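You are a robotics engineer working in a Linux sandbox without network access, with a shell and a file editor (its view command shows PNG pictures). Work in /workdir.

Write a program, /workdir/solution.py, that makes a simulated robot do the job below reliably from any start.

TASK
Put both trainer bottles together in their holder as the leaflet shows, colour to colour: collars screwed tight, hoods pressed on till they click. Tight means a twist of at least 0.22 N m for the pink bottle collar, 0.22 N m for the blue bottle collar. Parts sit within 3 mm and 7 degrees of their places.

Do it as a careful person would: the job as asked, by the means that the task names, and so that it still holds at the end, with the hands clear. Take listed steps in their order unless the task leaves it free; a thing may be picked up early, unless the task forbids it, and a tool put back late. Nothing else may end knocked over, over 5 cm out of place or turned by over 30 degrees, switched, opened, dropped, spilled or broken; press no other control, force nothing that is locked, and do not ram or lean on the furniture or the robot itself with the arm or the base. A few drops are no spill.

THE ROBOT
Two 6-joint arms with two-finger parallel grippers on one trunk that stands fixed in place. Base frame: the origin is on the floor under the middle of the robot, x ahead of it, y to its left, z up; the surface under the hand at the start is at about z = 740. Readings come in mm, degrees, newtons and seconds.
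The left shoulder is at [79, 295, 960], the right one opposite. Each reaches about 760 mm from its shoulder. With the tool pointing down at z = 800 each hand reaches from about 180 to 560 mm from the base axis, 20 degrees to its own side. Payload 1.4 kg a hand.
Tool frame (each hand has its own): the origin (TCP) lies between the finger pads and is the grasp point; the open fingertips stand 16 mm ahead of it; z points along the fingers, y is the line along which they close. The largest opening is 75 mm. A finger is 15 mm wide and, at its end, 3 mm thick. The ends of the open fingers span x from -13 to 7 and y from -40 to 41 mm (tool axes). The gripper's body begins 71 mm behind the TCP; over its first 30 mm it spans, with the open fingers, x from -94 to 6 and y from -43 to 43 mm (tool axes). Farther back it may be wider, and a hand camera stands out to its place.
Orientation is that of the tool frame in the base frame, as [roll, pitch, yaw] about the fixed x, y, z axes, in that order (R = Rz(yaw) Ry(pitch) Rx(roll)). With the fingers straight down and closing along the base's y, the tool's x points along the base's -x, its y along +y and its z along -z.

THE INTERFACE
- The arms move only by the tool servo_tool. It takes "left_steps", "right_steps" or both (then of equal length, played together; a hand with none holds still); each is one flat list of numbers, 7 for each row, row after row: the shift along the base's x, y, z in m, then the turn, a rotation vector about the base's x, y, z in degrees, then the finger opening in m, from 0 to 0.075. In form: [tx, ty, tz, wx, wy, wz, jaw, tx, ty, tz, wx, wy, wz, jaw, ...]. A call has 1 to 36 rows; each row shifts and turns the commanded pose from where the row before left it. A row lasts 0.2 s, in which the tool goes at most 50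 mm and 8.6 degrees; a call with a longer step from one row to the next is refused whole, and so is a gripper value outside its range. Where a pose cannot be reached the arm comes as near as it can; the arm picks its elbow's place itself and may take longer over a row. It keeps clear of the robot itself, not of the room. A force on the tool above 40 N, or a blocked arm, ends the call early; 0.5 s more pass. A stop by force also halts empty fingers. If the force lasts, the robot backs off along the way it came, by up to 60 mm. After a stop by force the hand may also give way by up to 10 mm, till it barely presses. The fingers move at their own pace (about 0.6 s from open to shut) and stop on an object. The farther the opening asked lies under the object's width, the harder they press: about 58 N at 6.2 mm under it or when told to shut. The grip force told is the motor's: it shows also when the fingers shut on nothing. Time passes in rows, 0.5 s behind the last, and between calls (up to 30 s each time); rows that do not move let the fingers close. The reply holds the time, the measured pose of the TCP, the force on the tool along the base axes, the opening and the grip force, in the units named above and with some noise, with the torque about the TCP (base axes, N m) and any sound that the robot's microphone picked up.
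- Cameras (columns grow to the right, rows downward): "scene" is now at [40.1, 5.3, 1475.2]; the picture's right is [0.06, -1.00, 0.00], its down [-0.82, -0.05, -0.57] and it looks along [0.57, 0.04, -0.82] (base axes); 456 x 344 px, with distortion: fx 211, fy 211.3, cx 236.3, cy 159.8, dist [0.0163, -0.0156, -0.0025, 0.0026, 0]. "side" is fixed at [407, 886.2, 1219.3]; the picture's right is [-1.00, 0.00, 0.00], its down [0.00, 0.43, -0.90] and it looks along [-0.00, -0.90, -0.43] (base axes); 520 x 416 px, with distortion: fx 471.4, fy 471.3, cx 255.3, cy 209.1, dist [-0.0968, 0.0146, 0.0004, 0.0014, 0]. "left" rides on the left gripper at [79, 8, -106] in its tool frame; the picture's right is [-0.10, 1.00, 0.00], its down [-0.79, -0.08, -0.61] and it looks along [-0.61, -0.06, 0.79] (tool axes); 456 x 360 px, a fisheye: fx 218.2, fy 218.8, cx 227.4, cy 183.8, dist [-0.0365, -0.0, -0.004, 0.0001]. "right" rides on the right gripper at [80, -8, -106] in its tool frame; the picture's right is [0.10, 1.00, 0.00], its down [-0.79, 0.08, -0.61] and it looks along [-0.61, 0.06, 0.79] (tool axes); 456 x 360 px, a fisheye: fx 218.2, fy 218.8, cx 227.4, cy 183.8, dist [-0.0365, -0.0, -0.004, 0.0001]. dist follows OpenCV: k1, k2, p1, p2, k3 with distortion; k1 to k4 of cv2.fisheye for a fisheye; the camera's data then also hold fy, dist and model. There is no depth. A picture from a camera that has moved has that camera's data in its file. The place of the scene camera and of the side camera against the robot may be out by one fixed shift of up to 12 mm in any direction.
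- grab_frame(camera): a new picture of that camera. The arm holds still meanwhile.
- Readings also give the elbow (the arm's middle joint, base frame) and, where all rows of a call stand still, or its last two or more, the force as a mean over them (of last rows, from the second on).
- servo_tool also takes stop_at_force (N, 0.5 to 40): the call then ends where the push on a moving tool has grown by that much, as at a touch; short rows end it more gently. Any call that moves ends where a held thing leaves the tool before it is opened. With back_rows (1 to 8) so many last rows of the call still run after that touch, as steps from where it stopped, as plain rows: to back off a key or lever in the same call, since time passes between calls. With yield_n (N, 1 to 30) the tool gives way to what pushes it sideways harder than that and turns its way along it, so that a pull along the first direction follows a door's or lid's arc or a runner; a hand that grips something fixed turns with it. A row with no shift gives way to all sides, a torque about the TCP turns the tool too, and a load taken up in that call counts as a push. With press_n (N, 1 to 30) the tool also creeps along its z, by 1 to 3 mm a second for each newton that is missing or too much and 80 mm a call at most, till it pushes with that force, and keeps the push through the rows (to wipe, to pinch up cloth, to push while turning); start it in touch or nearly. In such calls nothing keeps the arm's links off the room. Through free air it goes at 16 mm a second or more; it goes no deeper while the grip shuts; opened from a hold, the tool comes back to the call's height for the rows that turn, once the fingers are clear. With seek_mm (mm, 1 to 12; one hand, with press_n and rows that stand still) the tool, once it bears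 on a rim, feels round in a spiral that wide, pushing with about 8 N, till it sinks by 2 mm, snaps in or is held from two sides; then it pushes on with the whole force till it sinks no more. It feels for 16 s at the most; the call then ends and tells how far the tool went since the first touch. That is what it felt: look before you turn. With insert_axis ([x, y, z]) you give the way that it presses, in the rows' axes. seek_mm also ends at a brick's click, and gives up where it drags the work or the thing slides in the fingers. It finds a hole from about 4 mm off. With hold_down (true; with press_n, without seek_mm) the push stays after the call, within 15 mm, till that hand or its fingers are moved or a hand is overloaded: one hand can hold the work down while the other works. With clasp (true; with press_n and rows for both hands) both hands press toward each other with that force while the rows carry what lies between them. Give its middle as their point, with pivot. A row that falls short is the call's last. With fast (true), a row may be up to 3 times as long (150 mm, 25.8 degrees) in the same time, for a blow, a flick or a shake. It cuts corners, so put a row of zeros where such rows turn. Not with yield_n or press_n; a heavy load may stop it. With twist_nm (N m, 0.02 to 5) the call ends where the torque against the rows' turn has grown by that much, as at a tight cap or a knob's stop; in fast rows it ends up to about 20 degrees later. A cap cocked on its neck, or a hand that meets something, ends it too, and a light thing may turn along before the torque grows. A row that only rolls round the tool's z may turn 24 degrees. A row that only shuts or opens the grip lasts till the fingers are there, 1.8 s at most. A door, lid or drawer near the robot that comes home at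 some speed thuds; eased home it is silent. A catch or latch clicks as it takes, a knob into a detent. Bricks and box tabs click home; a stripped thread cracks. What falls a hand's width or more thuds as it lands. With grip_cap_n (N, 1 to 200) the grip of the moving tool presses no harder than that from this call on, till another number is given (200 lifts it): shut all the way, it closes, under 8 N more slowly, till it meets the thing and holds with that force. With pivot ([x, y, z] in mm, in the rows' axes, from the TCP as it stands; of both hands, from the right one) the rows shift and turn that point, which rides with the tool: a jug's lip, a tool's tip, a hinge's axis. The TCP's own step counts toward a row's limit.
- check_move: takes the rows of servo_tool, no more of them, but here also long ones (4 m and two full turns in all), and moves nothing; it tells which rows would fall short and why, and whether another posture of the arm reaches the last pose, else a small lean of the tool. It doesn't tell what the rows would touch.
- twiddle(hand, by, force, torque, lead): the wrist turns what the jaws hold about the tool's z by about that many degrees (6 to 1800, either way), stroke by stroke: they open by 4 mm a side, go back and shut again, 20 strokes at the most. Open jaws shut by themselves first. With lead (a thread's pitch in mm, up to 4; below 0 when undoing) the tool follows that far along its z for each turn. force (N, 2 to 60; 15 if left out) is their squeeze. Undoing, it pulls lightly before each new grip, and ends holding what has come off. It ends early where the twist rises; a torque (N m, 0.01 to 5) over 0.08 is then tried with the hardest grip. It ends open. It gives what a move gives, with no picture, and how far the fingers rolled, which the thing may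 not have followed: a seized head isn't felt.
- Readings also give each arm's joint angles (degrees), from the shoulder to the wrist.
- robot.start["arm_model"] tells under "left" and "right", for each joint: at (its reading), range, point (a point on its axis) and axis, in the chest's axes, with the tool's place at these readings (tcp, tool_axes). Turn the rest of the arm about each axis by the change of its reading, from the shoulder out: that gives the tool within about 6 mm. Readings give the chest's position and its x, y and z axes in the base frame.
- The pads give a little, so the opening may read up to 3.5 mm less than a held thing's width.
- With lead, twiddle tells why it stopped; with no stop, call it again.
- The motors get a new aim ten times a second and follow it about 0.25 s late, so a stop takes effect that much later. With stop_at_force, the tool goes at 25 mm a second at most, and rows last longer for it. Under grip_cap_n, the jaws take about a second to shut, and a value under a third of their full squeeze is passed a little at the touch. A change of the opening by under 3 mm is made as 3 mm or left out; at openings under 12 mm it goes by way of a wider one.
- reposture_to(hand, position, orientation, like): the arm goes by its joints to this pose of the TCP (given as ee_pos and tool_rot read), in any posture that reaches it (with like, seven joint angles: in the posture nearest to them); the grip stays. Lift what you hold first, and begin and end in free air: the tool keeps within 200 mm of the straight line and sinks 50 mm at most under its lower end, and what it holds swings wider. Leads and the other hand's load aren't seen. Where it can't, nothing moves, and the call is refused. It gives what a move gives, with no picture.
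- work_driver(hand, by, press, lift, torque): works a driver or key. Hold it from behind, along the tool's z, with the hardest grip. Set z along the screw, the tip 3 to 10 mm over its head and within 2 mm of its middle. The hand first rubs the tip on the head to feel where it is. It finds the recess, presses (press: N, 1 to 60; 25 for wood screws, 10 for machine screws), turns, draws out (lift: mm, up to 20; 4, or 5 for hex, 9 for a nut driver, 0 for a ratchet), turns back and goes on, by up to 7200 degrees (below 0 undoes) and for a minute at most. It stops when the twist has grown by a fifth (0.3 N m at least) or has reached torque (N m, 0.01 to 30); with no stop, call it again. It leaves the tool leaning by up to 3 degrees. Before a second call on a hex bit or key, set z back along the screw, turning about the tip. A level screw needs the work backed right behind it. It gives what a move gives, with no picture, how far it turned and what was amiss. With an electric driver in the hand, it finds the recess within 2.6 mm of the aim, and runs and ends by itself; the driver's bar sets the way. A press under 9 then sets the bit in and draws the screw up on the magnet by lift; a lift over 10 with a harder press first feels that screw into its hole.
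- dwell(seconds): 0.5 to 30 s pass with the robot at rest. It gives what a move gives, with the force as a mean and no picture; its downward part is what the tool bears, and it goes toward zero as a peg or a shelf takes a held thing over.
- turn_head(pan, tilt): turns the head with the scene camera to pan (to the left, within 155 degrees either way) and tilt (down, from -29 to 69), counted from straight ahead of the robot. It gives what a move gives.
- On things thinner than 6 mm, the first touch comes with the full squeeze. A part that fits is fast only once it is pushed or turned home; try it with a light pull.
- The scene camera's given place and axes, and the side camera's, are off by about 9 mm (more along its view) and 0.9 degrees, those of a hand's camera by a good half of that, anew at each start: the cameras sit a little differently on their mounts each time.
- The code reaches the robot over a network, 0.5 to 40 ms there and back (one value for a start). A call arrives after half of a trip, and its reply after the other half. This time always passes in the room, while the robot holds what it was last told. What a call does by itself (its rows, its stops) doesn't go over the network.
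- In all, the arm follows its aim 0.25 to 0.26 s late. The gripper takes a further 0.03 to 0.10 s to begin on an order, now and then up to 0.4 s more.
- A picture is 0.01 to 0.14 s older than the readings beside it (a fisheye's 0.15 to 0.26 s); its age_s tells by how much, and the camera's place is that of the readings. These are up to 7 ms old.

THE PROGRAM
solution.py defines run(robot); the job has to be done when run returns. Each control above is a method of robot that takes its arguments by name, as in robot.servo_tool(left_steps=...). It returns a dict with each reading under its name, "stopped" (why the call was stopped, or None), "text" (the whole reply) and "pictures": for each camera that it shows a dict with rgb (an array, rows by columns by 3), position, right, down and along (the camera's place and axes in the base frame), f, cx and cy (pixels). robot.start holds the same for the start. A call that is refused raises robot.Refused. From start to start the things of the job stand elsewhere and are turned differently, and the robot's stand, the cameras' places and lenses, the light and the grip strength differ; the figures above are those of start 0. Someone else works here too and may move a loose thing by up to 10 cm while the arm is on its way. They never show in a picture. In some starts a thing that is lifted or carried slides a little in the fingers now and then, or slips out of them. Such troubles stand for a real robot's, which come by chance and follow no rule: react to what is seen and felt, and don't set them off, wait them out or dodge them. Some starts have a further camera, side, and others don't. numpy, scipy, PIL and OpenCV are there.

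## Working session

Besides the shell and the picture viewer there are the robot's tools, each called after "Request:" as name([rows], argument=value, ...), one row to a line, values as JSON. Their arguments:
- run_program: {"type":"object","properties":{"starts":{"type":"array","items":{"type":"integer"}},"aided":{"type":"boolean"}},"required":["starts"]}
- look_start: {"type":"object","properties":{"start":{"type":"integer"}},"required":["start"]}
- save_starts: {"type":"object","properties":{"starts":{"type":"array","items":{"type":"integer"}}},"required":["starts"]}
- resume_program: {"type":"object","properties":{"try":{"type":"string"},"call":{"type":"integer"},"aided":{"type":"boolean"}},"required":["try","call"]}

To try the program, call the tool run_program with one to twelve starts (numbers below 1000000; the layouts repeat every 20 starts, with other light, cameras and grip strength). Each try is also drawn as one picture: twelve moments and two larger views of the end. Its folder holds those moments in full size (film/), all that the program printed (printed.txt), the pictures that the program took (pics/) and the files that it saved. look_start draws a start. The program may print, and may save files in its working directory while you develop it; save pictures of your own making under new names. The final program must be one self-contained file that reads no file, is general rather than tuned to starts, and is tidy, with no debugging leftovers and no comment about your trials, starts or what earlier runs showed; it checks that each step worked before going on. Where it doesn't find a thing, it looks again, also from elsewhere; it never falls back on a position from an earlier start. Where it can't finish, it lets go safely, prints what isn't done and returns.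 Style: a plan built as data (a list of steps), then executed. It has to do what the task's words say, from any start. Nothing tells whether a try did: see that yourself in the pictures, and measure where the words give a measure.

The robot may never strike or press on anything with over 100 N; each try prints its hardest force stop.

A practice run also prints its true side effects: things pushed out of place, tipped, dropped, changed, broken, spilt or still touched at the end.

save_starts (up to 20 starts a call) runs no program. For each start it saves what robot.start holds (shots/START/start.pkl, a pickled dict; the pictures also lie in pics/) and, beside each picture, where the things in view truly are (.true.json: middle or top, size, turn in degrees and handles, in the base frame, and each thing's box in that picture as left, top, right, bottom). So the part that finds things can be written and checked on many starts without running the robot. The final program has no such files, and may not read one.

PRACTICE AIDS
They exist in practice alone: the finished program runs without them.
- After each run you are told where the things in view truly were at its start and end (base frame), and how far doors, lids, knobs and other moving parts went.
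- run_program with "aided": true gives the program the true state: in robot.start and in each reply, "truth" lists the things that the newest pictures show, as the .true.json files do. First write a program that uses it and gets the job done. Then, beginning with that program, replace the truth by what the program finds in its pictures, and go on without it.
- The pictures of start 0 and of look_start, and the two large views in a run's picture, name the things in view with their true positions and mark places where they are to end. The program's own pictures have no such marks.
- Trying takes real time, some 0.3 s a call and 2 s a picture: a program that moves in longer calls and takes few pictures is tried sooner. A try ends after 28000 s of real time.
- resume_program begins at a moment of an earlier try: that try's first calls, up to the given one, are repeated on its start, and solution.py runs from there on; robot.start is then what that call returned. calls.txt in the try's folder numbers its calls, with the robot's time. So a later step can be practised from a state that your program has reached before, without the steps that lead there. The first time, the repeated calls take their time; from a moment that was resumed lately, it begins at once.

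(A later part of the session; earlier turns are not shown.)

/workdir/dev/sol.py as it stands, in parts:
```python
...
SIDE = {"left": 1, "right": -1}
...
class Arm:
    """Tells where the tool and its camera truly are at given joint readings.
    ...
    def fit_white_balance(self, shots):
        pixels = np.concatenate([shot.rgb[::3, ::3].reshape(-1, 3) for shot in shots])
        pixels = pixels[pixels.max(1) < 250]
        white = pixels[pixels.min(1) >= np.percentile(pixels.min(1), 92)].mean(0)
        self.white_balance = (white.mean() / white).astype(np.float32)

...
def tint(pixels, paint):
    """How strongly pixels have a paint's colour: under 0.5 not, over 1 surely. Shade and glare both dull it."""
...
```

View /workdir/v/a.png

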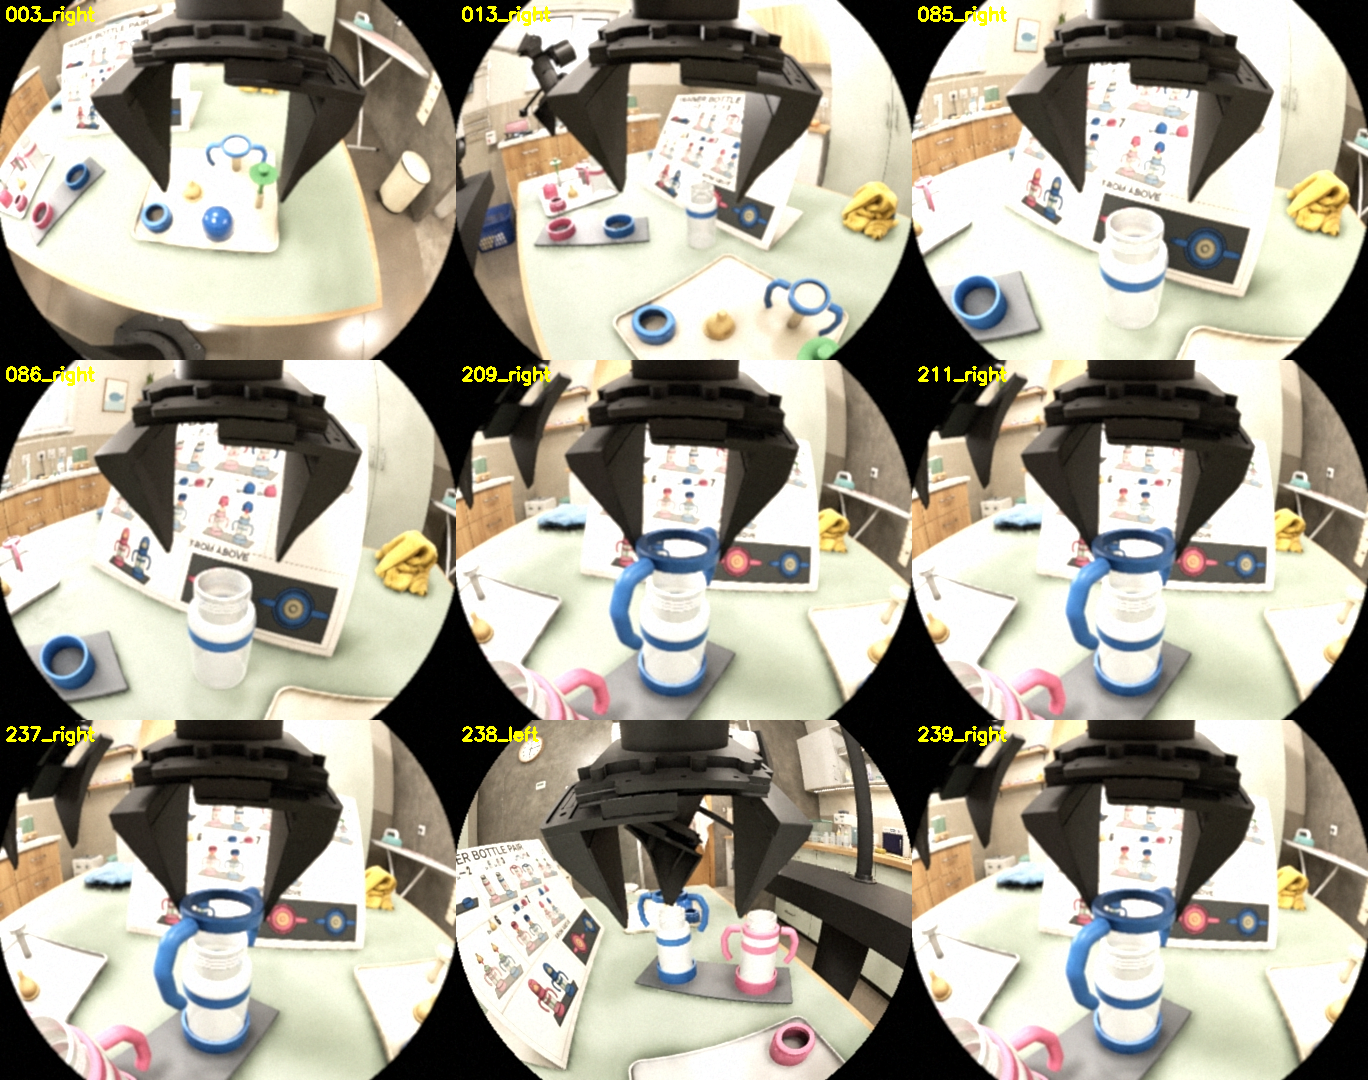

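```bash
cd /workdir; cat > t_wb2.py <<'E'
"""White balance of each camera, and the tint that it gives to clipped white."""
import sys,glob,os; sys.path.insert(0,'/workdir/dev')
from sol import *
np.set_printoptions(precision=3, suppress=True, linewidth=200)
class A: pass
class S:
    def __init__(s,f): s.rgb=cv2.imread(f)[...,::-1].copy()
rows=[]
for d in sorted(glob.glob('runs/0*')):
    if d[5:8] not in ('007','008','013','015','016','023','024','025'): continue
    for h in SIDE:
        F=sorted(glob.glob(d+f'/pics/*_{h}.png'))[1:7]
        if len(F)<6: continue
        shots=[S(f) for f in F]; a=A(); Arm.fit_white_balance(a,shots); w=a.white_balance
        px=np.concatenate([s.rgb.reshape(-1,3) for s in shots])
        rows.append((float(tint(255*w,'blue')),float(tint(255*w,'pink')),float(tint(255*w,'green')),float(tint(255*w,'yellow')),(px.min(1)>248).mean(),(px.max(1)>=250).mean(),d[5:],h,w))
rows.sort(key=lambda r:-r[0])
for r in rows[:14]+rows[-3:]: print('%.2f %.2f %.2f %.2f clipped %.3f %.3f'%r[:6],*r[6:])
print(len(rows),[round(max(r[k] for r in rows),2) for k in range(4)])
E
python3 t_wb2.py
```

```text
3.01 -0.77 -2.51 -3.15 clipped 0.000 0.081 025_start157 left [0.93  0.981 1.105]
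2.66 -1.04 -1.73 -4.42 clipped 0.000 0.001 023_start102 left [0.929 0.999 1.084]
2.58 -0.77 -1.99 -3.18 clipped 0.000 0.041 024_start120 right [0.936 0.988 1.087]
2.42 -0.74 -1.84 -3.03 clipped 0.001 0.023 024_start122 right [0.94 0.99 1.08]
2.39 -0.89 -1.61 -3.74 clipped 0.000 0.001 024_start111 right [0.937 0.997 1.076]
2.31 -0.86 -1.55 -3.58 clipped 0.001 0.041 024_start122 left [0.939 0.997 1.073]
2.29 -0.91 -1.46 -3.82 clipped 0.001 0.005 023_start103 right [0.938 0.999 1.071]
2.26 -0.83 -1.54 -3.46 clipped 0.001 0.007 025_start145 left [0.94  0.996 1.072]
2.20 -0.37 -2.09 -2.02 clipped 0.003 0.054 023_start105 right [0.952 0.977 1.08 ]
2.19 -0.80 -1.50 -3.28 clipped 0.000 0.017 025_start141 right [0.942 0.996 1.07 ]
2.08 -0.56 -1.70 -2.14 clipped 0.000 0.028 024_start113 right [0.95  0.987 1.071]
2.06 -0.48 -1.78 -1.89 clipped 0.002 0.008 024_start116 right [0.952 0.984 1.072]
2.01 -0.74 -1.36 -3.04 clipped 0.000 0.008 023_start106 left [0.947 0.997 1.064]
1.98 -0.70 -1.38 -2.83 clipped 0.000 0.029 025_start144 left [0.948 0.995 1.063]
-0.19 0.32 -0.43 -0.16 clipped 0.064 0.131 024_start120 left [1.011 0.99  1.   ]
-0.80 0.80 -1.08 -0.11 clipped 0.003 0.025 023_start107 right [1.034 0.98  0.987]
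-1.08 1.06 -1.43 -0.12 clipped 0.000 0.006 025_start147 right [1.046 0.975 0.983]
72 [3.01, 1.06, -0.28, -0.11]
```

```bash
cd /workdir; ls; wc -l solution.py; diff -rq src /tmp/src_025; ls -d 025* runs/* 2>/dev/null | tail -20; cat t_wb2.py
```

```text
build.py
caltest.py
dev
e1.py
e2.py
e3.py
e4.py
e5.py
e6.py
e7.py
e8.py
ed.py
errfit.py
errfit2.py
fingfit.py
fitk.py
kin.py
lk.py
pics
runs
sfm.py
shapefit.py
shapefit2.py
shots
show.py
solution.py
src
start0
t_K.py
t_aim.py
t_aim2.py
t_aim3.py
t_aim4.py
t_aim5.py
t_all.sh
t_ar.py
t_ar2.py
t_arm.py
t_body.py
t_bz.py
t_calls.py
t_chk.py
t_chk2.py
t_chk3.py
t_col.py
t_col2.py
t_dr.py
t_drift.py
t_find.py
t_fx.py
t_fx2.py
t_gr.py
t_hd.py
t_hd2.py
t_hd3.py
t_hold.py
t_hold2.py
t_hold3.py
t_hp.py
t_ins.py
t_jump.py
t_k.py
t_lag.py
t_lag2.py
t_leaf.py
t_map.py
t_mock.py
t_moved.py
t_ov.py
t_pic.py
t_plan.py
t_play.py
t_pq.py
t_pr.py
t_pt.py
t_push.py
t_pw.py
t_pw2.py
t_pw3.py
t_pz.py
t_res.py
t_scr.py
t_sd.py
t_seat.py
t_st.py
t_st2.py
t_stiff.py
t_stiff2.py
t_sv.py
t_sv2.py
t_tg.py
t_tq.py
t_two.py
t_wb.py
t_wb2.py
t_wf.py
t_wg.py
t_wr.py
t_z.py
t_z2.py
t_zoom.py
tl.py
up.py
v
2061 solution.py
runs/024_start116
runs/024_start117
runs/024_start118
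runs/024_start119
runs/024_start120
runs/024_start122
runs/024_start126
runs/024_start129
runs/025_start141
runs/025_start142
runs/025_start143
runs/025_start144
runs/025_start145
runs/025_start146
runs/025_start147
runs/025_start148
runs/025_start150
runs/025_start154
runs/025_start157
runs/025_start160
"""White balance of each camera, and the tint that it gives to clipped white."""
import sys,glob,os; sys.path.insert(0,'/workdir/dev')
from sol import *
np.set_printoptions(precision=3, suppress=True, linewidth=200)
class A: pass
class S:
    def __init__(s,f): s.rgb=cv2.imread(f)[...,::-1].copy()
rows=[]
for d in sorted(glob.glob('runs/0*')):
    if d[5:8] not in ('007','008','013','015','016','023','024','025'): continue
    for h in SIDE:
        F=sorted(glob.glob(d+f'/pics/*_{h}.png'))[1:7]
        if len(F)<6: continue
        shots=[S(f) for f in F]; a=A(); Arm.fit_white_balance(a,shots); w=a.white_balance
        px=np.concatenate([s.rgb.reshape(-1,3) for s in shots])
        rows.append((float(tint(255*w,'blue')),float(tint(255*w,'pink')),float(tint(255*w,'green')),float(tint(255*w,'yellow')),(px.min(1)>248).mean(),(px.max(1)>=250).mean(),d[5:],h,w))
rows.sort(key=lambda r:-r[0])
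for r in rows[:14]+rows[-3:]: print('%.2f %.2f %.2f %.2f clipped %.3f %.3f'%r[:6],*r[6:])
print(len(rows),[round(max(r[k] for r in rows),2) for k in range(4)])
```

```bash
cd /workdir; cat runs/025_start143/printed.txt; ls runs/025_start143/pics | head -200 | tr '\n' ' '; echo; cat runs/025_start143/calls.txt | cut -c1-160 | head -150
```

```text
fit blue bottle: the blue bottle has not been found
fit blue bottle: the blue bottle has left the hand
fit blue ring: the blue ring has not been found
fit blue ring: the blue ring has left the hand
fit blue ring: the blue ring has left the hand
fit blue ring: the blue ring has left the hand
fit blue ring: the blue ring has left the hand
Not done: fit blue ring, fit pink straw, fit blue straw, fit pink teat, fit blue teat, fit pink collar, screw down pink collar, tighten pink collar, align pink ring, fit blue collar, screw down blue collar, tighten blue collar, align blue ring, fit pink hood, fit blue hood, check pink hood, check blue hood
000_left.json 000_left.png 000_right.json 000_right.png 000_scene.json 000_scene.png 000_side.json 000_side.png 002_left.json 002_left.png 003_right.json 003_right.png 005_left.json 005_left.png 006_right.json 006_right.png 009_left.json 009_left.png 010_right.json 010_right.png 012_left.json 012_left.png 013_right.json 013_right.png 016_left.json 016_left.png 017_right.json 017_right.png 019_left.json 019_left.png 020_right.json 020_right.png 023_left.json 023_left.png 025_left.json 025_left.png 027_left.json 027_left.png 032_left.json 032_left.png 035_right.json 035_right.png 037_left.json 037_left.png 038_left.json 038_left.png 040_left.json 040_left.png 041_right.json 041_right.png 044_left.json 044_left.png 045_right.json 045_right.png 047_left.json 047_left.png 048_right.json 048_right.png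 053_left.json 053_left.png 054_right.json 054_right.png 057_left.json 057_left.png 058_right.json 058_right.png 063_left.json 063_left.png 064_right.json 064_right.png 067_left.json 067_left.png 068_right.json 068_right.png 070_left.json 070_left.png 071_right.json 071_right.png 074_left.json 074_left.png 075_right.json 075_right.png 077_left.json 077_left.png 078_right.json 078_right.png 081_left.json 081_left.png 082_right.json 082_right.png 085_right.json 085_right.png 086_right.json 086_right.png 088_right.json 088_right.png 090_right.json 090_right.png 094_right.json 094_right.png 095_left.json 095_left.png 096_right.json 096_right.png 100_left.json 100_left.png 101_right.json 101_right.png 103_left.json 103_left.png 104_right.json 104_right.png 107_left.json 107_left.png 108_right.json 108_right.png 110_left.json 110_left.png 111_right.json 111_right.png 113_left.json 113_left.png 114_right.json 114_right.png 117_left.json 117_left.png 118_right.json 118_right.png 121_left.json 121_left.png 123_right.json 123_right.png 124_right.json 124_right.png 126_right.json 126_right.png 127_left.json 127_left.png 129_right.json 129_right.png 130_left.json 130_left.png 135_left.json 135_left.png 136_right.json 136_right.png 139_left.json 139_left.png 140_right.json 140_right.png 143_left.json 143_left.png 145_left.json 145_left.png 147_left.json 147_left.png 150_left.json 150_left.png 153_right.json 153_right.png 155_left.json 155_left.png 156_left.json 156_left.png 158_left.json 158_left.png 159_right.json 159_right.png 161_left.json 161_left.png 162_right.json 162_right.png 167_left.json 167_left.png 168_right.json 168_right.png 171_left.json 171_left.png 172_right.json 172_right.png 177_left.json 177_left.png 178_right.json 178_right.png 180_left.json 180_left.png 181_right.json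 181_right.png 183_left.json 183_left.png 184_right.json 184_right.png 186_left.json 186_left.png 187_right.json 187_right.png 190_left.json 190_left.png 191_right.json 191_right.png 
1 2.0 s servo_tool
2 2.0 s grab_frame
3 2.0 s grab_frame
4 4.9 s servo_tool
5 4.9 s grab_frame
6 4.9 s grab_frame
7 7.4 s servo_tool
8 7.4 s grab_frame
9 7.5 s grab_frame
10 10.2 s servo_tool
11 10.2 s grab_frame
12 10.2 s grab_frame
13 12.9 s servo_tool
14 12.9 s grab_frame
15 12.9 s grab_frame
16 15.7 s servo_tool
17 15.7 s grab_frame
18 15.7 s grab_frame
19 33.2 s servo_tool
20 33.2 s grab_frame
21 34.4 s servo_tool
22 34.4 s grab_frame
23 36.6 s servo_tool
24 36.6 s grab_frame
25 37.6 s servo_tool
26 40.0 s servo_tool
27 42.2 s servo_tool
28 42.2 s grab_frame
29 47.2 s servo_tool
30 47.2 s grab_frame
31 49.8 s servo_tool
32 49.8 s grab_frame
33 49.9 s grab_frame
34 51.0 s servo_tool
35 51.0 s grab_frame
36 51.2 s grab_frame
37 52.2 s servo_tool
38 52.3 s grab_frame
39 52.4 s grab_frame
40 53.5 s servo_tool
41 53.5 s grab_frame
42 53.7 s grab_frame
43 55.5 s servo_tool
44 57.2 s servo_tool
45 58.5 s servo_tool
46 58.5 s grab_frame
47 58.7 s grab_frame
48 60.1 s servo_tool
49 61.8 s servo_tool
50 61.8 s grab_frame
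51 62.0 s grab_frame
52 64.6 s servo_tool
53 68.1 s servo_tool
54 69.4 s servo_tool
55 69.4 s grab_frame
56 69.4 s grab_frame
57 72.3 s servo_tool
58 72.3 s grab_frame
59 72.3 s grab_frame
60 74.9 s servo_tool
61 74.9 s grab_frame
62 74.9 s grab_frame
63 77.6 s servo_tool
64 77.6 s grab_frame
65 77.6 s grab_frame
66 80.4 s servo_tool
67 80.4 s grab_frame
68 80.4 s grab_frame
69 83.1 s servo_tool
70 83.1 s grab_frame
71 83.2 s grab_frame
72 101.4 s servo_tool
73 101.4 s grab_frame
74 101.5 s grab_frame
75 102.7 s servo_tool
76 102.7 s grab_frame
77 104.8 s servo_tool
78 104.8 s grab_frame
79 107.2 s servo_tool
80 109.0 s servo_tool
81 109.0 s grab_frame
82 109.1 s grab_frame
83 109.1 s grab_frame
84 113.0 s servo_tool
85 114.3 s servo_tool
86 114.3 s grab_frame
87 114.3 s grab_frame
88 117.8 s servo_tool
89 117.8 s grab_frame
90 117.9 s grab_frame
91 119.2 s servo_tool
92 119.2 s grab_frame
93 119.2 s grab_frame
94 121.5 s servo_tool
95 121.5 s grab_frame
96 121.5 s grab_frame
97 124.1 s servo_tool
98 124.1 s grab_frame
99 124.1 s grab_frame
100 126.8 s servo_tool
101 126.8 s grab_frame
102 126.8 s grab_frame
103 135.9 s servo_tool
104 135.9 s grab_frame
105 139.0 s servo_tool
106 139.0 s grab_frame
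107 139.2 s grab_frame
108 140.3 s servo_tool
109 140.3 s grab_frame
110 140.4 s grab_frame
111 141.5 s servo_tool
112 141.5 s grab_frame
113 141.7 s grab_frame
114 143.6 s servo_tool
115 145.3 s servo_tool
116 146.6 s servo_tool
117 146.6 s grab_frame
118 146.8 s grab_frame
119 148.2 s servo_tool
120 150.0 s servo_tool
121 150.0 s grab_frame
122 150.1 s grab_frame
123 155.9 s servo_tool
124 155.9 s grab_frame
125 157.1 s servo_tool
126 157.1 s grab_frame
127 159.5 s servo_tool
128 159.5 s grab_frame
129 162.1 s servo_tool
130 164.0 s servo_tool
131 164.0 s grab_frame
132 166.9 s servo_tool
133 166.9 s grab_frame
134 172.2 s servo_tool
135 172.2 s grab_frame
136 172.4 s grab_frame
137 173.5 s servo_tool
138 173.5 s grab_frame
139 173.8 s grab_frame
140 174.9 s servo_tool
141 174.9 s grab_frame
142 175.0 s grab_frame
143 176.9 s servo_tool
144 178.6 s servo_tool
145 179.7 s servo_tool
146 179.7 s grab_frame
147 180.0 s grab_frame
148 181.4 s servo_tool
149 182.7 s servo_tool
150 182.7 s grab_frame
```

```bash
cd /workdir; cat src/a_geometry.py src/b_arm.py
```

```text
"""Puts two trainer bottles together in their holder.

The hand cameras find the parts by their outlines, and the same measurements calibrate the arms.
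Each step of PLAN is planned round the things on the table, steered by sight and checked.
Lengths are in mm and angles in radians, unless a name or a docstring says degrees.
"""
import itertools
from contextlib import suppress
from dataclasses import dataclass

import cv2
import numpy as np
from scipy.spatial.distance import cdist
from scipy.spatial.transform import Rotation

cv2.setNumThreads(1)

# ---------------------------------------------------------------- geometry and kinematics

UP = np.array([0., 0., 1.])
TABLE = 740.
SIDE = {"left": 1, "right": -1}
OTHER = {"left": "right", "right": "left"}
JOINT_LOW = np.radians([-148, -88, 25, -88, -88, -118])
JOINT_HIGH = np.radians([148, 118, 175, 88, 88, 118])
WRIST_TO_TCP = np.array([44, 0, 166.3])
UPPER_ARM, FOREARM, WRIST = 264., np.array([-60., 0., 245.]), 74.
OPEN = 75.


def rx(a):
    c, s = np.cos(a), np.sin(a)
    return np.array([[1, 0, 0], [0, c, -s], [0, s, c]])


def ry(a):
    c, s = np.cos(a), np.sin(a)
    return np.array([[c, 0, s], [0, 1, 0], [-s, 0, c]])


def rz(a):
    c, s = np.cos(a), np.sin(a)
    return np.array([[c, -s, 0], [s, c, 0], [0, 0, 1]])


def expm(v):
    return cv2.Rodrigues(np.asarray(v, float))[0]


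def logm(R):
    return Rotation.from_matrix(R).as_rotvec()


def skew(v):
    return np.array([[0, -v[2], v[1]], [v[2], 0, -v[0]], [-v[1], v[0], 0]])


def norm(v):
    return np.linalg.norm(v, axis=-1)


def unit(v):
    return v / (norm(v)[..., None] + 1e-12)


def wrap(a, period=2 * np.pi):
    return (a + period / 2) % period - period / 2


def azimuth(v):
    return np.arctan2(v[1], v[0])


def turns(axes, points):
    """Twists (columns, about the origin) of turns about the axes through the points."""
    return np.r_[axes.T, np.cross(points, axes).T]


def shifts(axes):
    return np.r_[0 * axes.T, axes.T]


def about(point):
    """Takes a twist about the origin to the turn and the shift of a point."""
    A = np.eye(6)
    A[3:, :3] = -skew(point)
    return A


@dataclass
class Pose:
    R: np.ndarray
    p: np.ndarray

    def __matmul__(self, other):
        return Pose(self.R @ other.R, self.p + self.R @ other.p)

    def inverse(self):
        return Pose(self.R.T, -self.R.T @ self.p)

    def apply(self, X):
        return X @ self.R.T + self.p

    def local(self, X):
        return (X - self.p) @ self.R

    def moved(self, shift):
        return Pose(self.R, self.p + shift)

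    def turned(self, R, centre):
        return Pose(R @ self.R, centre + R @ (self.p - centre))

    def nudged(self, step):
        return Pose(expm(step[:3]) @ self.R, self.p + step[3:])

    def gap(self, goal):
        """The step that nudges this pose to the goal."""
        return np.r_[logm(goal.R @ self.R.T), goal.p - self.p]

    def apart(self, other):
        """How far two poses differ, a turn counting as the way of a point 80 mm out."""
        return norm(self.gap(other) * np.repeat([80, 1], 3))

    @property
    def yaw(self):
        return azimuth(self.R[:, 0])

    @property
    def lean(self):
        """Degrees between the z axis and the vertical."""
        return np.degrees(np.arccos(np.clip(self.R[2, 2], -1, 1)))


def pointing(yaw, tilt):
    """Tool axes with the fingers tilted from straight down toward a heading, both in degrees."""
    return rz(np.radians(yaw)) @ ry(np.radians(180 - tilt))


def shoulder(hand):
    return np.array([60., 300. * SIDE[hand], 960.])


def forward(hand, q):
    """The tool's pose, and a point and the direction of each joint's axis."""
    R = rz(q[0])
    points, axes = [shoulder(hand), shoulder(hand) + 20 * R[:, 0]], [UP] + [R[:, 1]] * 3
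    for angle, link in zip(q[1:4], (UPPER_ARM * UP, FOREARM, WRIST * UP)):
        R = R @ ry(angle)
        points.append(points[-1] + R @ link)
    R1 = R @ rx(q[4]) @ rz(q[5])
    return (Pose(R1, points[-1] + R1 @ WRIST_TO_TCP), np.array(points + points[-1:]),
            np.array(axes + [R[:, 0], R1[:, 2]]))


def inverse(hand, pose):
    """Joint angles for a tool pose, or None where it is out of reach."""
    w = pose.p - pose.R @ WRIST_TO_TCP - shoulder(hand)
    heading = azimuth(w)
    L = rz(-heading) @ pose.R
    pitch = np.arctan2(L[0, 2], L[2, 2]) % (2 * np.pi)
    swing = -np.arcsin(np.clip(L[1, 2], -1, 1))
    M = rx(-swing) @ ry(-pitch) @ L
    out = np.hypot(w[0], w[1]) - 20 - WRIST * np.sin(pitch)
    up = w[2] - WRIST * np.cos(pitch)
    fore = norm(FOREARM)
    c = (out ** 2 + up ** 2 - UPPER_ARM ** 2 - fore ** 2) / (2 * UPPER_ARM * fore)
    if abs(c) > 1:
        return None
    bend = np.arccos(c)
    lift = np.arctan2(out, up) - np.arctan2(fore * np.sin(bend), UPPER_ARM + fore * c)
    elbow = bend + np.arctan2(-FOREARM[0], FOREARM[2])
    return np.array([heading, lift, elbow, pitch - lift - elbow, swing, np.arctan2(M[1, 0], M[0, 0])])


def joint_room(q):
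    """Degrees left to the nearest joint limit."""
    return -99. if q is None else np.degrees(min((q - JOINT_LOW).min(), (JOINT_HIGH - q).min()))


def read_pose(reading, hand):
    R = Rotation.from_euler("xyz", reading[hand + "_tool_rot"], degrees=True).as_matrix()
    return Pose(R, np.array(reading[hand + "_ee_pos"], float))


def read_joints(reading, hand):
    s, a = SIDE[hand], reading[hand + "_joint angles"]
    return np.radians([-s * a[0], a[1], a[3], a[4], -s * (a[5] - 90), -s * a[6]])


# ---------------------------------------------------------------- the arms and their cameras

FINGER_FRONT, FINGER_TIP = 7.1, 15.5
FINGER_THICKNESS = ([-72, -62, -50, -35, -20, -12, -4, 5, 15], [28, 27.5, 23.35, 17.18, 10.86, 7.49, 5.86, 4.3, 2.5])
FINGER_BACK = ([-72, -45, -35, -25, -15, -5, 5, 15], [-80, -48.12, -40.49, -33.64, -27.12, -20.77, -13.78, -4.33])
PINCH = np.array([1.5, 0., 10.5])
LINK_WEIGHTS = np.array([14.4, 9.6, 4.6, 3.9, 6.9])
COMPLIANCE = 1 / np.array([600., 600., 350., 22., 22., 22.])


class Lens:
    """A fisheye lens."""

    def __init__(self, picture):
        self.f = np.array([picture["f"], picture["fy"]])
        self.centre = np.array([picture["cx"], picture["cy"]])
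        self.k = np.array(picture["dist"], float)
        self.size = picture["rgb"].shape[:2]
        v, u = np.indices(self.size)
        self.lit = ((np.hypot(u - self.centre[0], v - self.centre[1]) < self.f[0])
                    & (u > 3) & (v > 3) & (u < self.size[1] - 4) & (v < self.size[0] - 4))

    def stretch(self, angle):
        a, k = np.minimum(angle * angle, 2.2), self.k
        return 1 + a * (k[0] + a * (k[1] + a * (k[2] + a * k[3])))

    def project(self, X):
        r = np.hypot(X[..., 0], X[..., 1]) + 1e-9
        angle = np.arctan2(r, X[..., 2])
        return X[..., :2] * (angle * self.stretch(angle) / r)[..., None] * self.f + self.centre

    def rays(self, pixels):
        m = (pixels - self.centre) / self.f
        angle = r = norm(m)[..., None] + 1e-12
        for _ in range(8):
            angle = r / self.stretch(angle)
        return np.concatenate([m * np.sin(angle) / r, np.cos(angle)], -1)


def sample(image, pixels, how=cv2.INTER_LINEAR):
    pixels = pixels.astype(np.float32)
    return cv2.remap(image, pixels[..., 0], pixels[..., 1], how, borderMode=cv2.BORDER_REPLICATE)


def peaks(score, strength):
    """For each row the column of the best score, and the fraction of a column to the strength's crest."""
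    k = score[:, 1:-1].argmax(1) + 1
    a, b, c = (strength[np.arange(len(k)), k + d] for d in (-1, 0, 1))
    return k, np.clip(.5 * (a - c) / np.minimum(a - 2 * b + c, -1e-3), -1, 1)


class Arm:
    """Tells where the tool and its camera truly are at given joint readings.

    The errors x are: joint offsets, sag under gravity, shift and tilt of the arm's foot,
    turn and shift of the camera on its mount, and a small rest that changes with the posture.
    """
    OFFSET, SAG, FOOT, TILT, MOUNT, REST = (slice(0, 6), slice(6, 10), slice(10, 13), slice(13, 15),
                                            slice(15, 21), slice(21, 27))
    SIZE = 27
    MEAN = np.r_[np.zeros(6), np.radians([.05, .05, .42, .42]), np.zeros(17)]
    SPREAD = np.r_[np.radians([1.5, 1.5, 1.5, 3, 3, 3, .04, .08, .15, .3]), 10, 7, 6,
                   np.radians([.7, .7, .45, .45, .45]), 6, 6, 6, np.radians([.12] * 3), .6, .6, .6]

    def __init__(self, hand, start):
        picture = start["pictures"][hand]
        u, _, v = np.linalg.svd(np.array([picture["right"], picture["down"], picture["along"]], float).T)
        self.hand, self.lens, self.x = hand, Lens(picture), self.MEAN.copy()
        self.nominal_mount = read_pose(start, hand).inverse() @ Pose(u @ v, np.array(picture["position"], float))
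        self.q, self.jaw = read_joints(start, hand), start[hand + "_gripper_width"]
        self.white_balance = np.ones(3, np.float32)

    def fit_white_balance(self, shots):
        pixels = np.concatenate([shot.rgb[::3, ::3].reshape(-1, 3) for shot in shots])
        pixels = pixels[pixels.max(1) < 250]
        white = pixels[pixels.min(1) >= np.percentile(pixels.min(1), 92)].mean(0)
        self.white_balance = (white.mean() / white).astype(np.float32)

    def gravity(self, q):
        """Torques (N m) of the arm's weight on the four joints that sag."""
        tool, points, axes = forward(self.hand, q)
        centres = np.r_[(points[1:4] + points[2:5]) / 2, [points[4], points[4] + 80 * tool.R[:, 2]]]
        arms = np.array([LINK_WEIGHTS[j - 1:] @ (centres[j - 1:] - points[j]) for j in range(1, 5)]) / 1000
        return arms[:, 0] * axes[1:5, 1] - arms[:, 1] * axes[1:5, 0]

    def torques(self, q):
        """N m on the joints for each newton that pushes the fingers upward."""
        tool, points, axes = forward(self.hand, q)
        return np.cross(axes, tool.apply(PINCH) - points)[:, 2] / 1000

    def give(self):
        """How far the joints give to a torque without their readings showing it."""
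        return np.r_[0, self.x[self.SAG], 0]

    def pushing(self, q, push, more=0.):
        """The posture to command so that the tool, held up at q, pushes down with so many N."""
        return q - ((push + more) * COMPLIANCE + push * self.give()) * self.torques(q)

    def bend(self, q):
        return self.x[self.OFFSET] + self.give() * np.r_[0, self.gravity(q), 0]

    def foot(self):
        level = Pose(np.eye(3), self.x[self.FOOT])
        return level.turned(expm(np.r_[self.x[self.TILT], 0]), shoulder(self.hand))

    def tool(self, q=None):
        q = self.q if q is None else q
        return (self.foot() @ forward(self.hand, q + self.bend(q))[0]).nudged(self.x[self.REST])

    def mount(self):
        return self.nominal_mount.nudged(self.x[self.MOUNT])

    def camera(self, q=None):
        return self.tool(q) @ self.mount()

    def joints_for(self, pose):
        """The joint readings at which the tool truly has this pose, or None."""
        true = inverse(self.hand, self.foot().inverse() @ pose.nudged(-self.x[self.REST]))
        return None if true is None else true - self.bend(true - self.x[self.OFFSET])

    def twists(self, q=None):
        """How the tool and the camera move with each of the errors."""
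        q = self.q if q is None else q
        tool, points, axes = forward(self.hand, q + self.bend(q))
        J = np.zeros((6, self.SIZE))
        J[:, self.OFFSET] = turns(axes, points + self.x[self.FOOT])
        J[:, self.SAG] = J[:, 1:5] * self.gravity(q)
        J[:, self.FOOT] = shifts(np.eye(3))
        J[:, self.TILT] = turns(np.eye(3)[:2], shoulder(self.hand))
        tool = self.tool(q)
        J[:, self.REST] = np.c_[turns(np.eye(3), tool.p), shifts(np.eye(3))]
        K = J.copy()
        K[:, self.MOUNT] = np.c_[turns(tool.R.T, tool.apply(self.mount().p)), shifts(tool.R.T)]
        return J, K

    def finger_edges(self, jaw, mount):
        """Pixels on the fingers' outline in the hand's own camera, and their outward normals."""
        zo, zi = np.linspace(13, -48, 40), np.linspace(13, -40, 24)
        pixels, normals = [], []
        for side in (1, -1):
            outer = np.c_[FINGER_FRONT + 0 * zo, side * (jaw / 2 + np.interp(zo, *FINGER_THICKNESS)), zo]
            inner = np.c_[np.interp(zi, *FINGER_BACK), side * jaw / 2 + 0 * zi, zi]
            tip = np.array([[FINGER_FRONT, side * (jaw / 2 + 1.25), FINGER_TIP]] * 4)
            outer, inner, tip = (self.lens.project(mount.local(X)) for X in (outer, inner, tip))
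            for line, outward in ((outer, side), (inner, -side)):
                n = np.gradient(line, axis=0)[:, ::-1] * [1, -1]
                pixels.append(line)
                normals.append(n * np.sign(n[:, :1]) * outward)
            pixels.append(tip)
            normals.append(tip - (outer[3] + inner[2]) / 2)
        return np.concatenate(pixels), unit(np.concatenate(normals))

    def fit_mount(self, shots):
        """Places the camera on the hand by the outline of the dark fingers; returns the fit's information."""
        prior = np.diag(self.SPREAD[self.MOUNT] ** -2.)
        greys = [shot.rgb.mean(2, dtype=np.float32) for shot in shots]
        for reach in (26, 22, 18, 12, 8, 5, 3, 2, 2, 2):
            H, b, mount = prior.copy(), -prior @ self.x[self.MOUNT], self.mount()
            for grey, shot in zip(greys, shots):
                U, n = self.finger_edges(shot.jaw, mount)
                t = np.arange(-reach - 3, reach + 3.01, .5)
                I = sample(grey, U[:, None] + n[:, None] * t[:, None], cv2.INTER_CUBIC)
                rise = I[:, 7:-5] - I[:, 5:-7]
                score = rise * (I[:, 2:-10] < np.median(grey[270:290, 200:250]) + 45)
                k, fraction = peaks(score, rise)
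                off = t[6:-6][k] + .5 * fraction
                w = np.clip((score[np.arange(len(k)), k] - 8) / 30, 0, 1) / (1 + (4 * off / reach) ** 2)
                J = np.array([((self.finger_edges(shot.jaw, mount.nudged(e * 1e-4))[0] - U) * n).sum(1) / 1e-4
                              for e in np.eye(6)])
                H += 4 * (J * w) @ J.T / len(shots)
                b += 4 * J @ (w * off) / len(shots)
            self.x[self.MOUNT] += np.linalg.solve(H, b)
        return H

    def gripper_mask(self, jaw, grow):
        """The pixels of the hand's own camera that its gripper covers."""
        mask, z = np.zeros(self.lens.size, np.uint8), np.linspace(16, -72, 23)
        y = np.linspace(-70, 70, 15)
        palm = self.lens.project(self.mount().local(np.c_[FINGER_FRONT + 0 * y, y, -58 + 0 * y]))
        polygons = [np.r_[palm, [[palm[-1, 0], len(mask)], [palm[0, 0], len(mask)]]]]
        for side in (1, -1):
            outer = np.c_[FINGER_FRONT + 0 * z, side * (jaw / 2 + np.interp(z, *FINGER_THICKNESS)), z]
            for x in (np.interp(z, *FINGER_BACK), FINGER_FRONT + 0 * z):
                inner = np.c_[x, side * jaw / 2 + 0 * z, z]
                polygons.append(self.lens.project(self.mount().local(np.r_[outer, inner[::-1]])))
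        for polygon in polygons:
            cv2.fillPoly(mask, [np.round(polygon).astype(np.int32)], 1)
        return cv2.dilate(mask, np.ones((2 * grow + 1,) * 2, np.uint8)) > 0


@dataclass
class Shot:
    """A picture of a hand's camera, with the arm's joints and the opening of its fingers."""
    arm: Arm
    rgb: np.ndarray
    q: np.ndarray
    jaw: float


def matched_rays(shots):
    """Features that two shots share: the shots' numbers and the rays in their cameras."""
    rays, codes, pairs = [], [], []
    for shot in shots:
        free = shot.arm.lens.lit & ~shot.arm.gripper_mask(shot.jaw, 6)
        grey = cv2.cvtColor(shot.rgb, cv2.COLOR_RGB2GRAY)
        keys, code = cv2.SIFT_create(contrastThreshold=.015).detectAndCompute(grey, free.astype(np.uint8))
        small = np.array([key.size < 10 for key in keys])
        rays.append(shot.arm.lens.rays(np.array([key.pt for key in keys])[small] - .25))
        codes.append(np.sqrt(code[small] / code[small].sum(1, keepdims=True)))
    for i, j in itertools.combinations(range(len(shots)), 2):
        alike = codes[i] @ codes[j].T
        best, two = alike.argmax(1), 1 - np.partition(alike, -2, axis=1)[:, -2:]
        sure = (alike.argmax(0)[best] == np.arange(len(best))) & (two[:, 1] < .6 * two[:, 0])
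        if sure.sum() > 12:
            pairs.append((np.full(sure.sum(), i), np.full(sure.sum(), j), rays[i][sure], rays[j][best[sure]]))
    return [np.concatenate(column) for column in zip(*pairs)]


def calibrate(arms, shots):
    """Fits the arms' errors so that the rays of shared features meet; returns their covariance."""
    n, size = len(shots), len(arms) * Arm.SIZE
    prior = np.diag(np.r_[np.tile(Arm.SPREAD, len(arms)), np.tile(Arm.SPREAD[Arm.REST], n)] ** -2.)
    for k, arm in enumerate(arms):
        own = slice(k * Arm.SIZE + Arm.MOUNT.start, k * Arm.SIZE + Arm.MOUNT.stop)
        prior[own, own] = arm.fit_mount([shot for shot in shots if shot.arm is arm])
        arm.fit_white_balance([shot for shot in shots if shot.arm is arm])
    I, J, rays_i, rays_j = matched_rays(shots)
    change, rows = np.zeros(size + 6 * n), np.arange(len(I))
    for scale in (15, 10, 8, 5, 4, 3, 2, 2, 1.5, 1, 1, .7, .7, .6, .6, .6):
        G, cameras = np.zeros((n, 6, len(change))), []
        for i, shot in enumerate(shots):
            k, rest = arms.index(shot.arm) * Arm.SIZE, slice(size + 6 * i, size + 6 * i + 6)
            cameras.append((shot.arm.tool(shot.q).nudged(change[rest])) @ shot.arm.mount())
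            moves = about(cameras[-1].p) @ shot.arm.twists(shot.q)[1]
            G[i, :, k:k + Arm.REST.start], G[i, :, rest] = moves[:, :Arm.REST.start], moves[:, Arm.REST]
        R, C = np.array([c.R for c in cameras]), np.array([c.p for c in cameras])
        a, b, t = np.einsum("nij,nj->ni", R[I], rays_i), np.einsum("nij,nj->ni", R[J], rays_j), C[I] - C[J]
        ta, tb, tt = ((t * v).sum(1, keepdims=True) for v in (a, b, t))
        span = np.sqrt(2 * tt - ta ** 2 - tb ** 2) + 1e-6
        miss = (t * np.cross(a, b)).sum(1, keepdims=True) / span
        f = miss / span
        along = np.cross(a, b) - f * (2 * t - ta * a - tb * b)
        M = np.zeros((len(I), n, 6))
        M[rows, I] = np.c_[np.cross(a, np.cross(b, t)) + f * ta * np.cross(a, t), along] / span
        M[rows, J] = np.c_[np.cross(b, np.cross(t, a)) + f * tb * np.cross(b, t), -along] / span
        focal, G = arms[0].lens.f[0], G.reshape(6 * n, -1)
        M, miss = focal * M.reshape(len(I), -1), focal * miss[:, 0]
        w = ((tt > 25 ** 2) & (span ** 2 > .1 * tt))[:, 0] / (1 + (miss / scale) ** 2) ** (1 + .5 * (scale < 2))
        w /= (2 * scale) ** 2
        H = G.T @ ((M.T * w) @ M) @ G + prior
        step = -np.linalg.solve(H, G.T @ (M.T @ (w * miss)) + prior @ change)
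        change += step
        for k, arm in enumerate(arms):
            arm.x += step[k * Arm.SIZE:(k + 1) * Arm.SIZE]
    return np.linalg.inv(H)[:size, :size]
```

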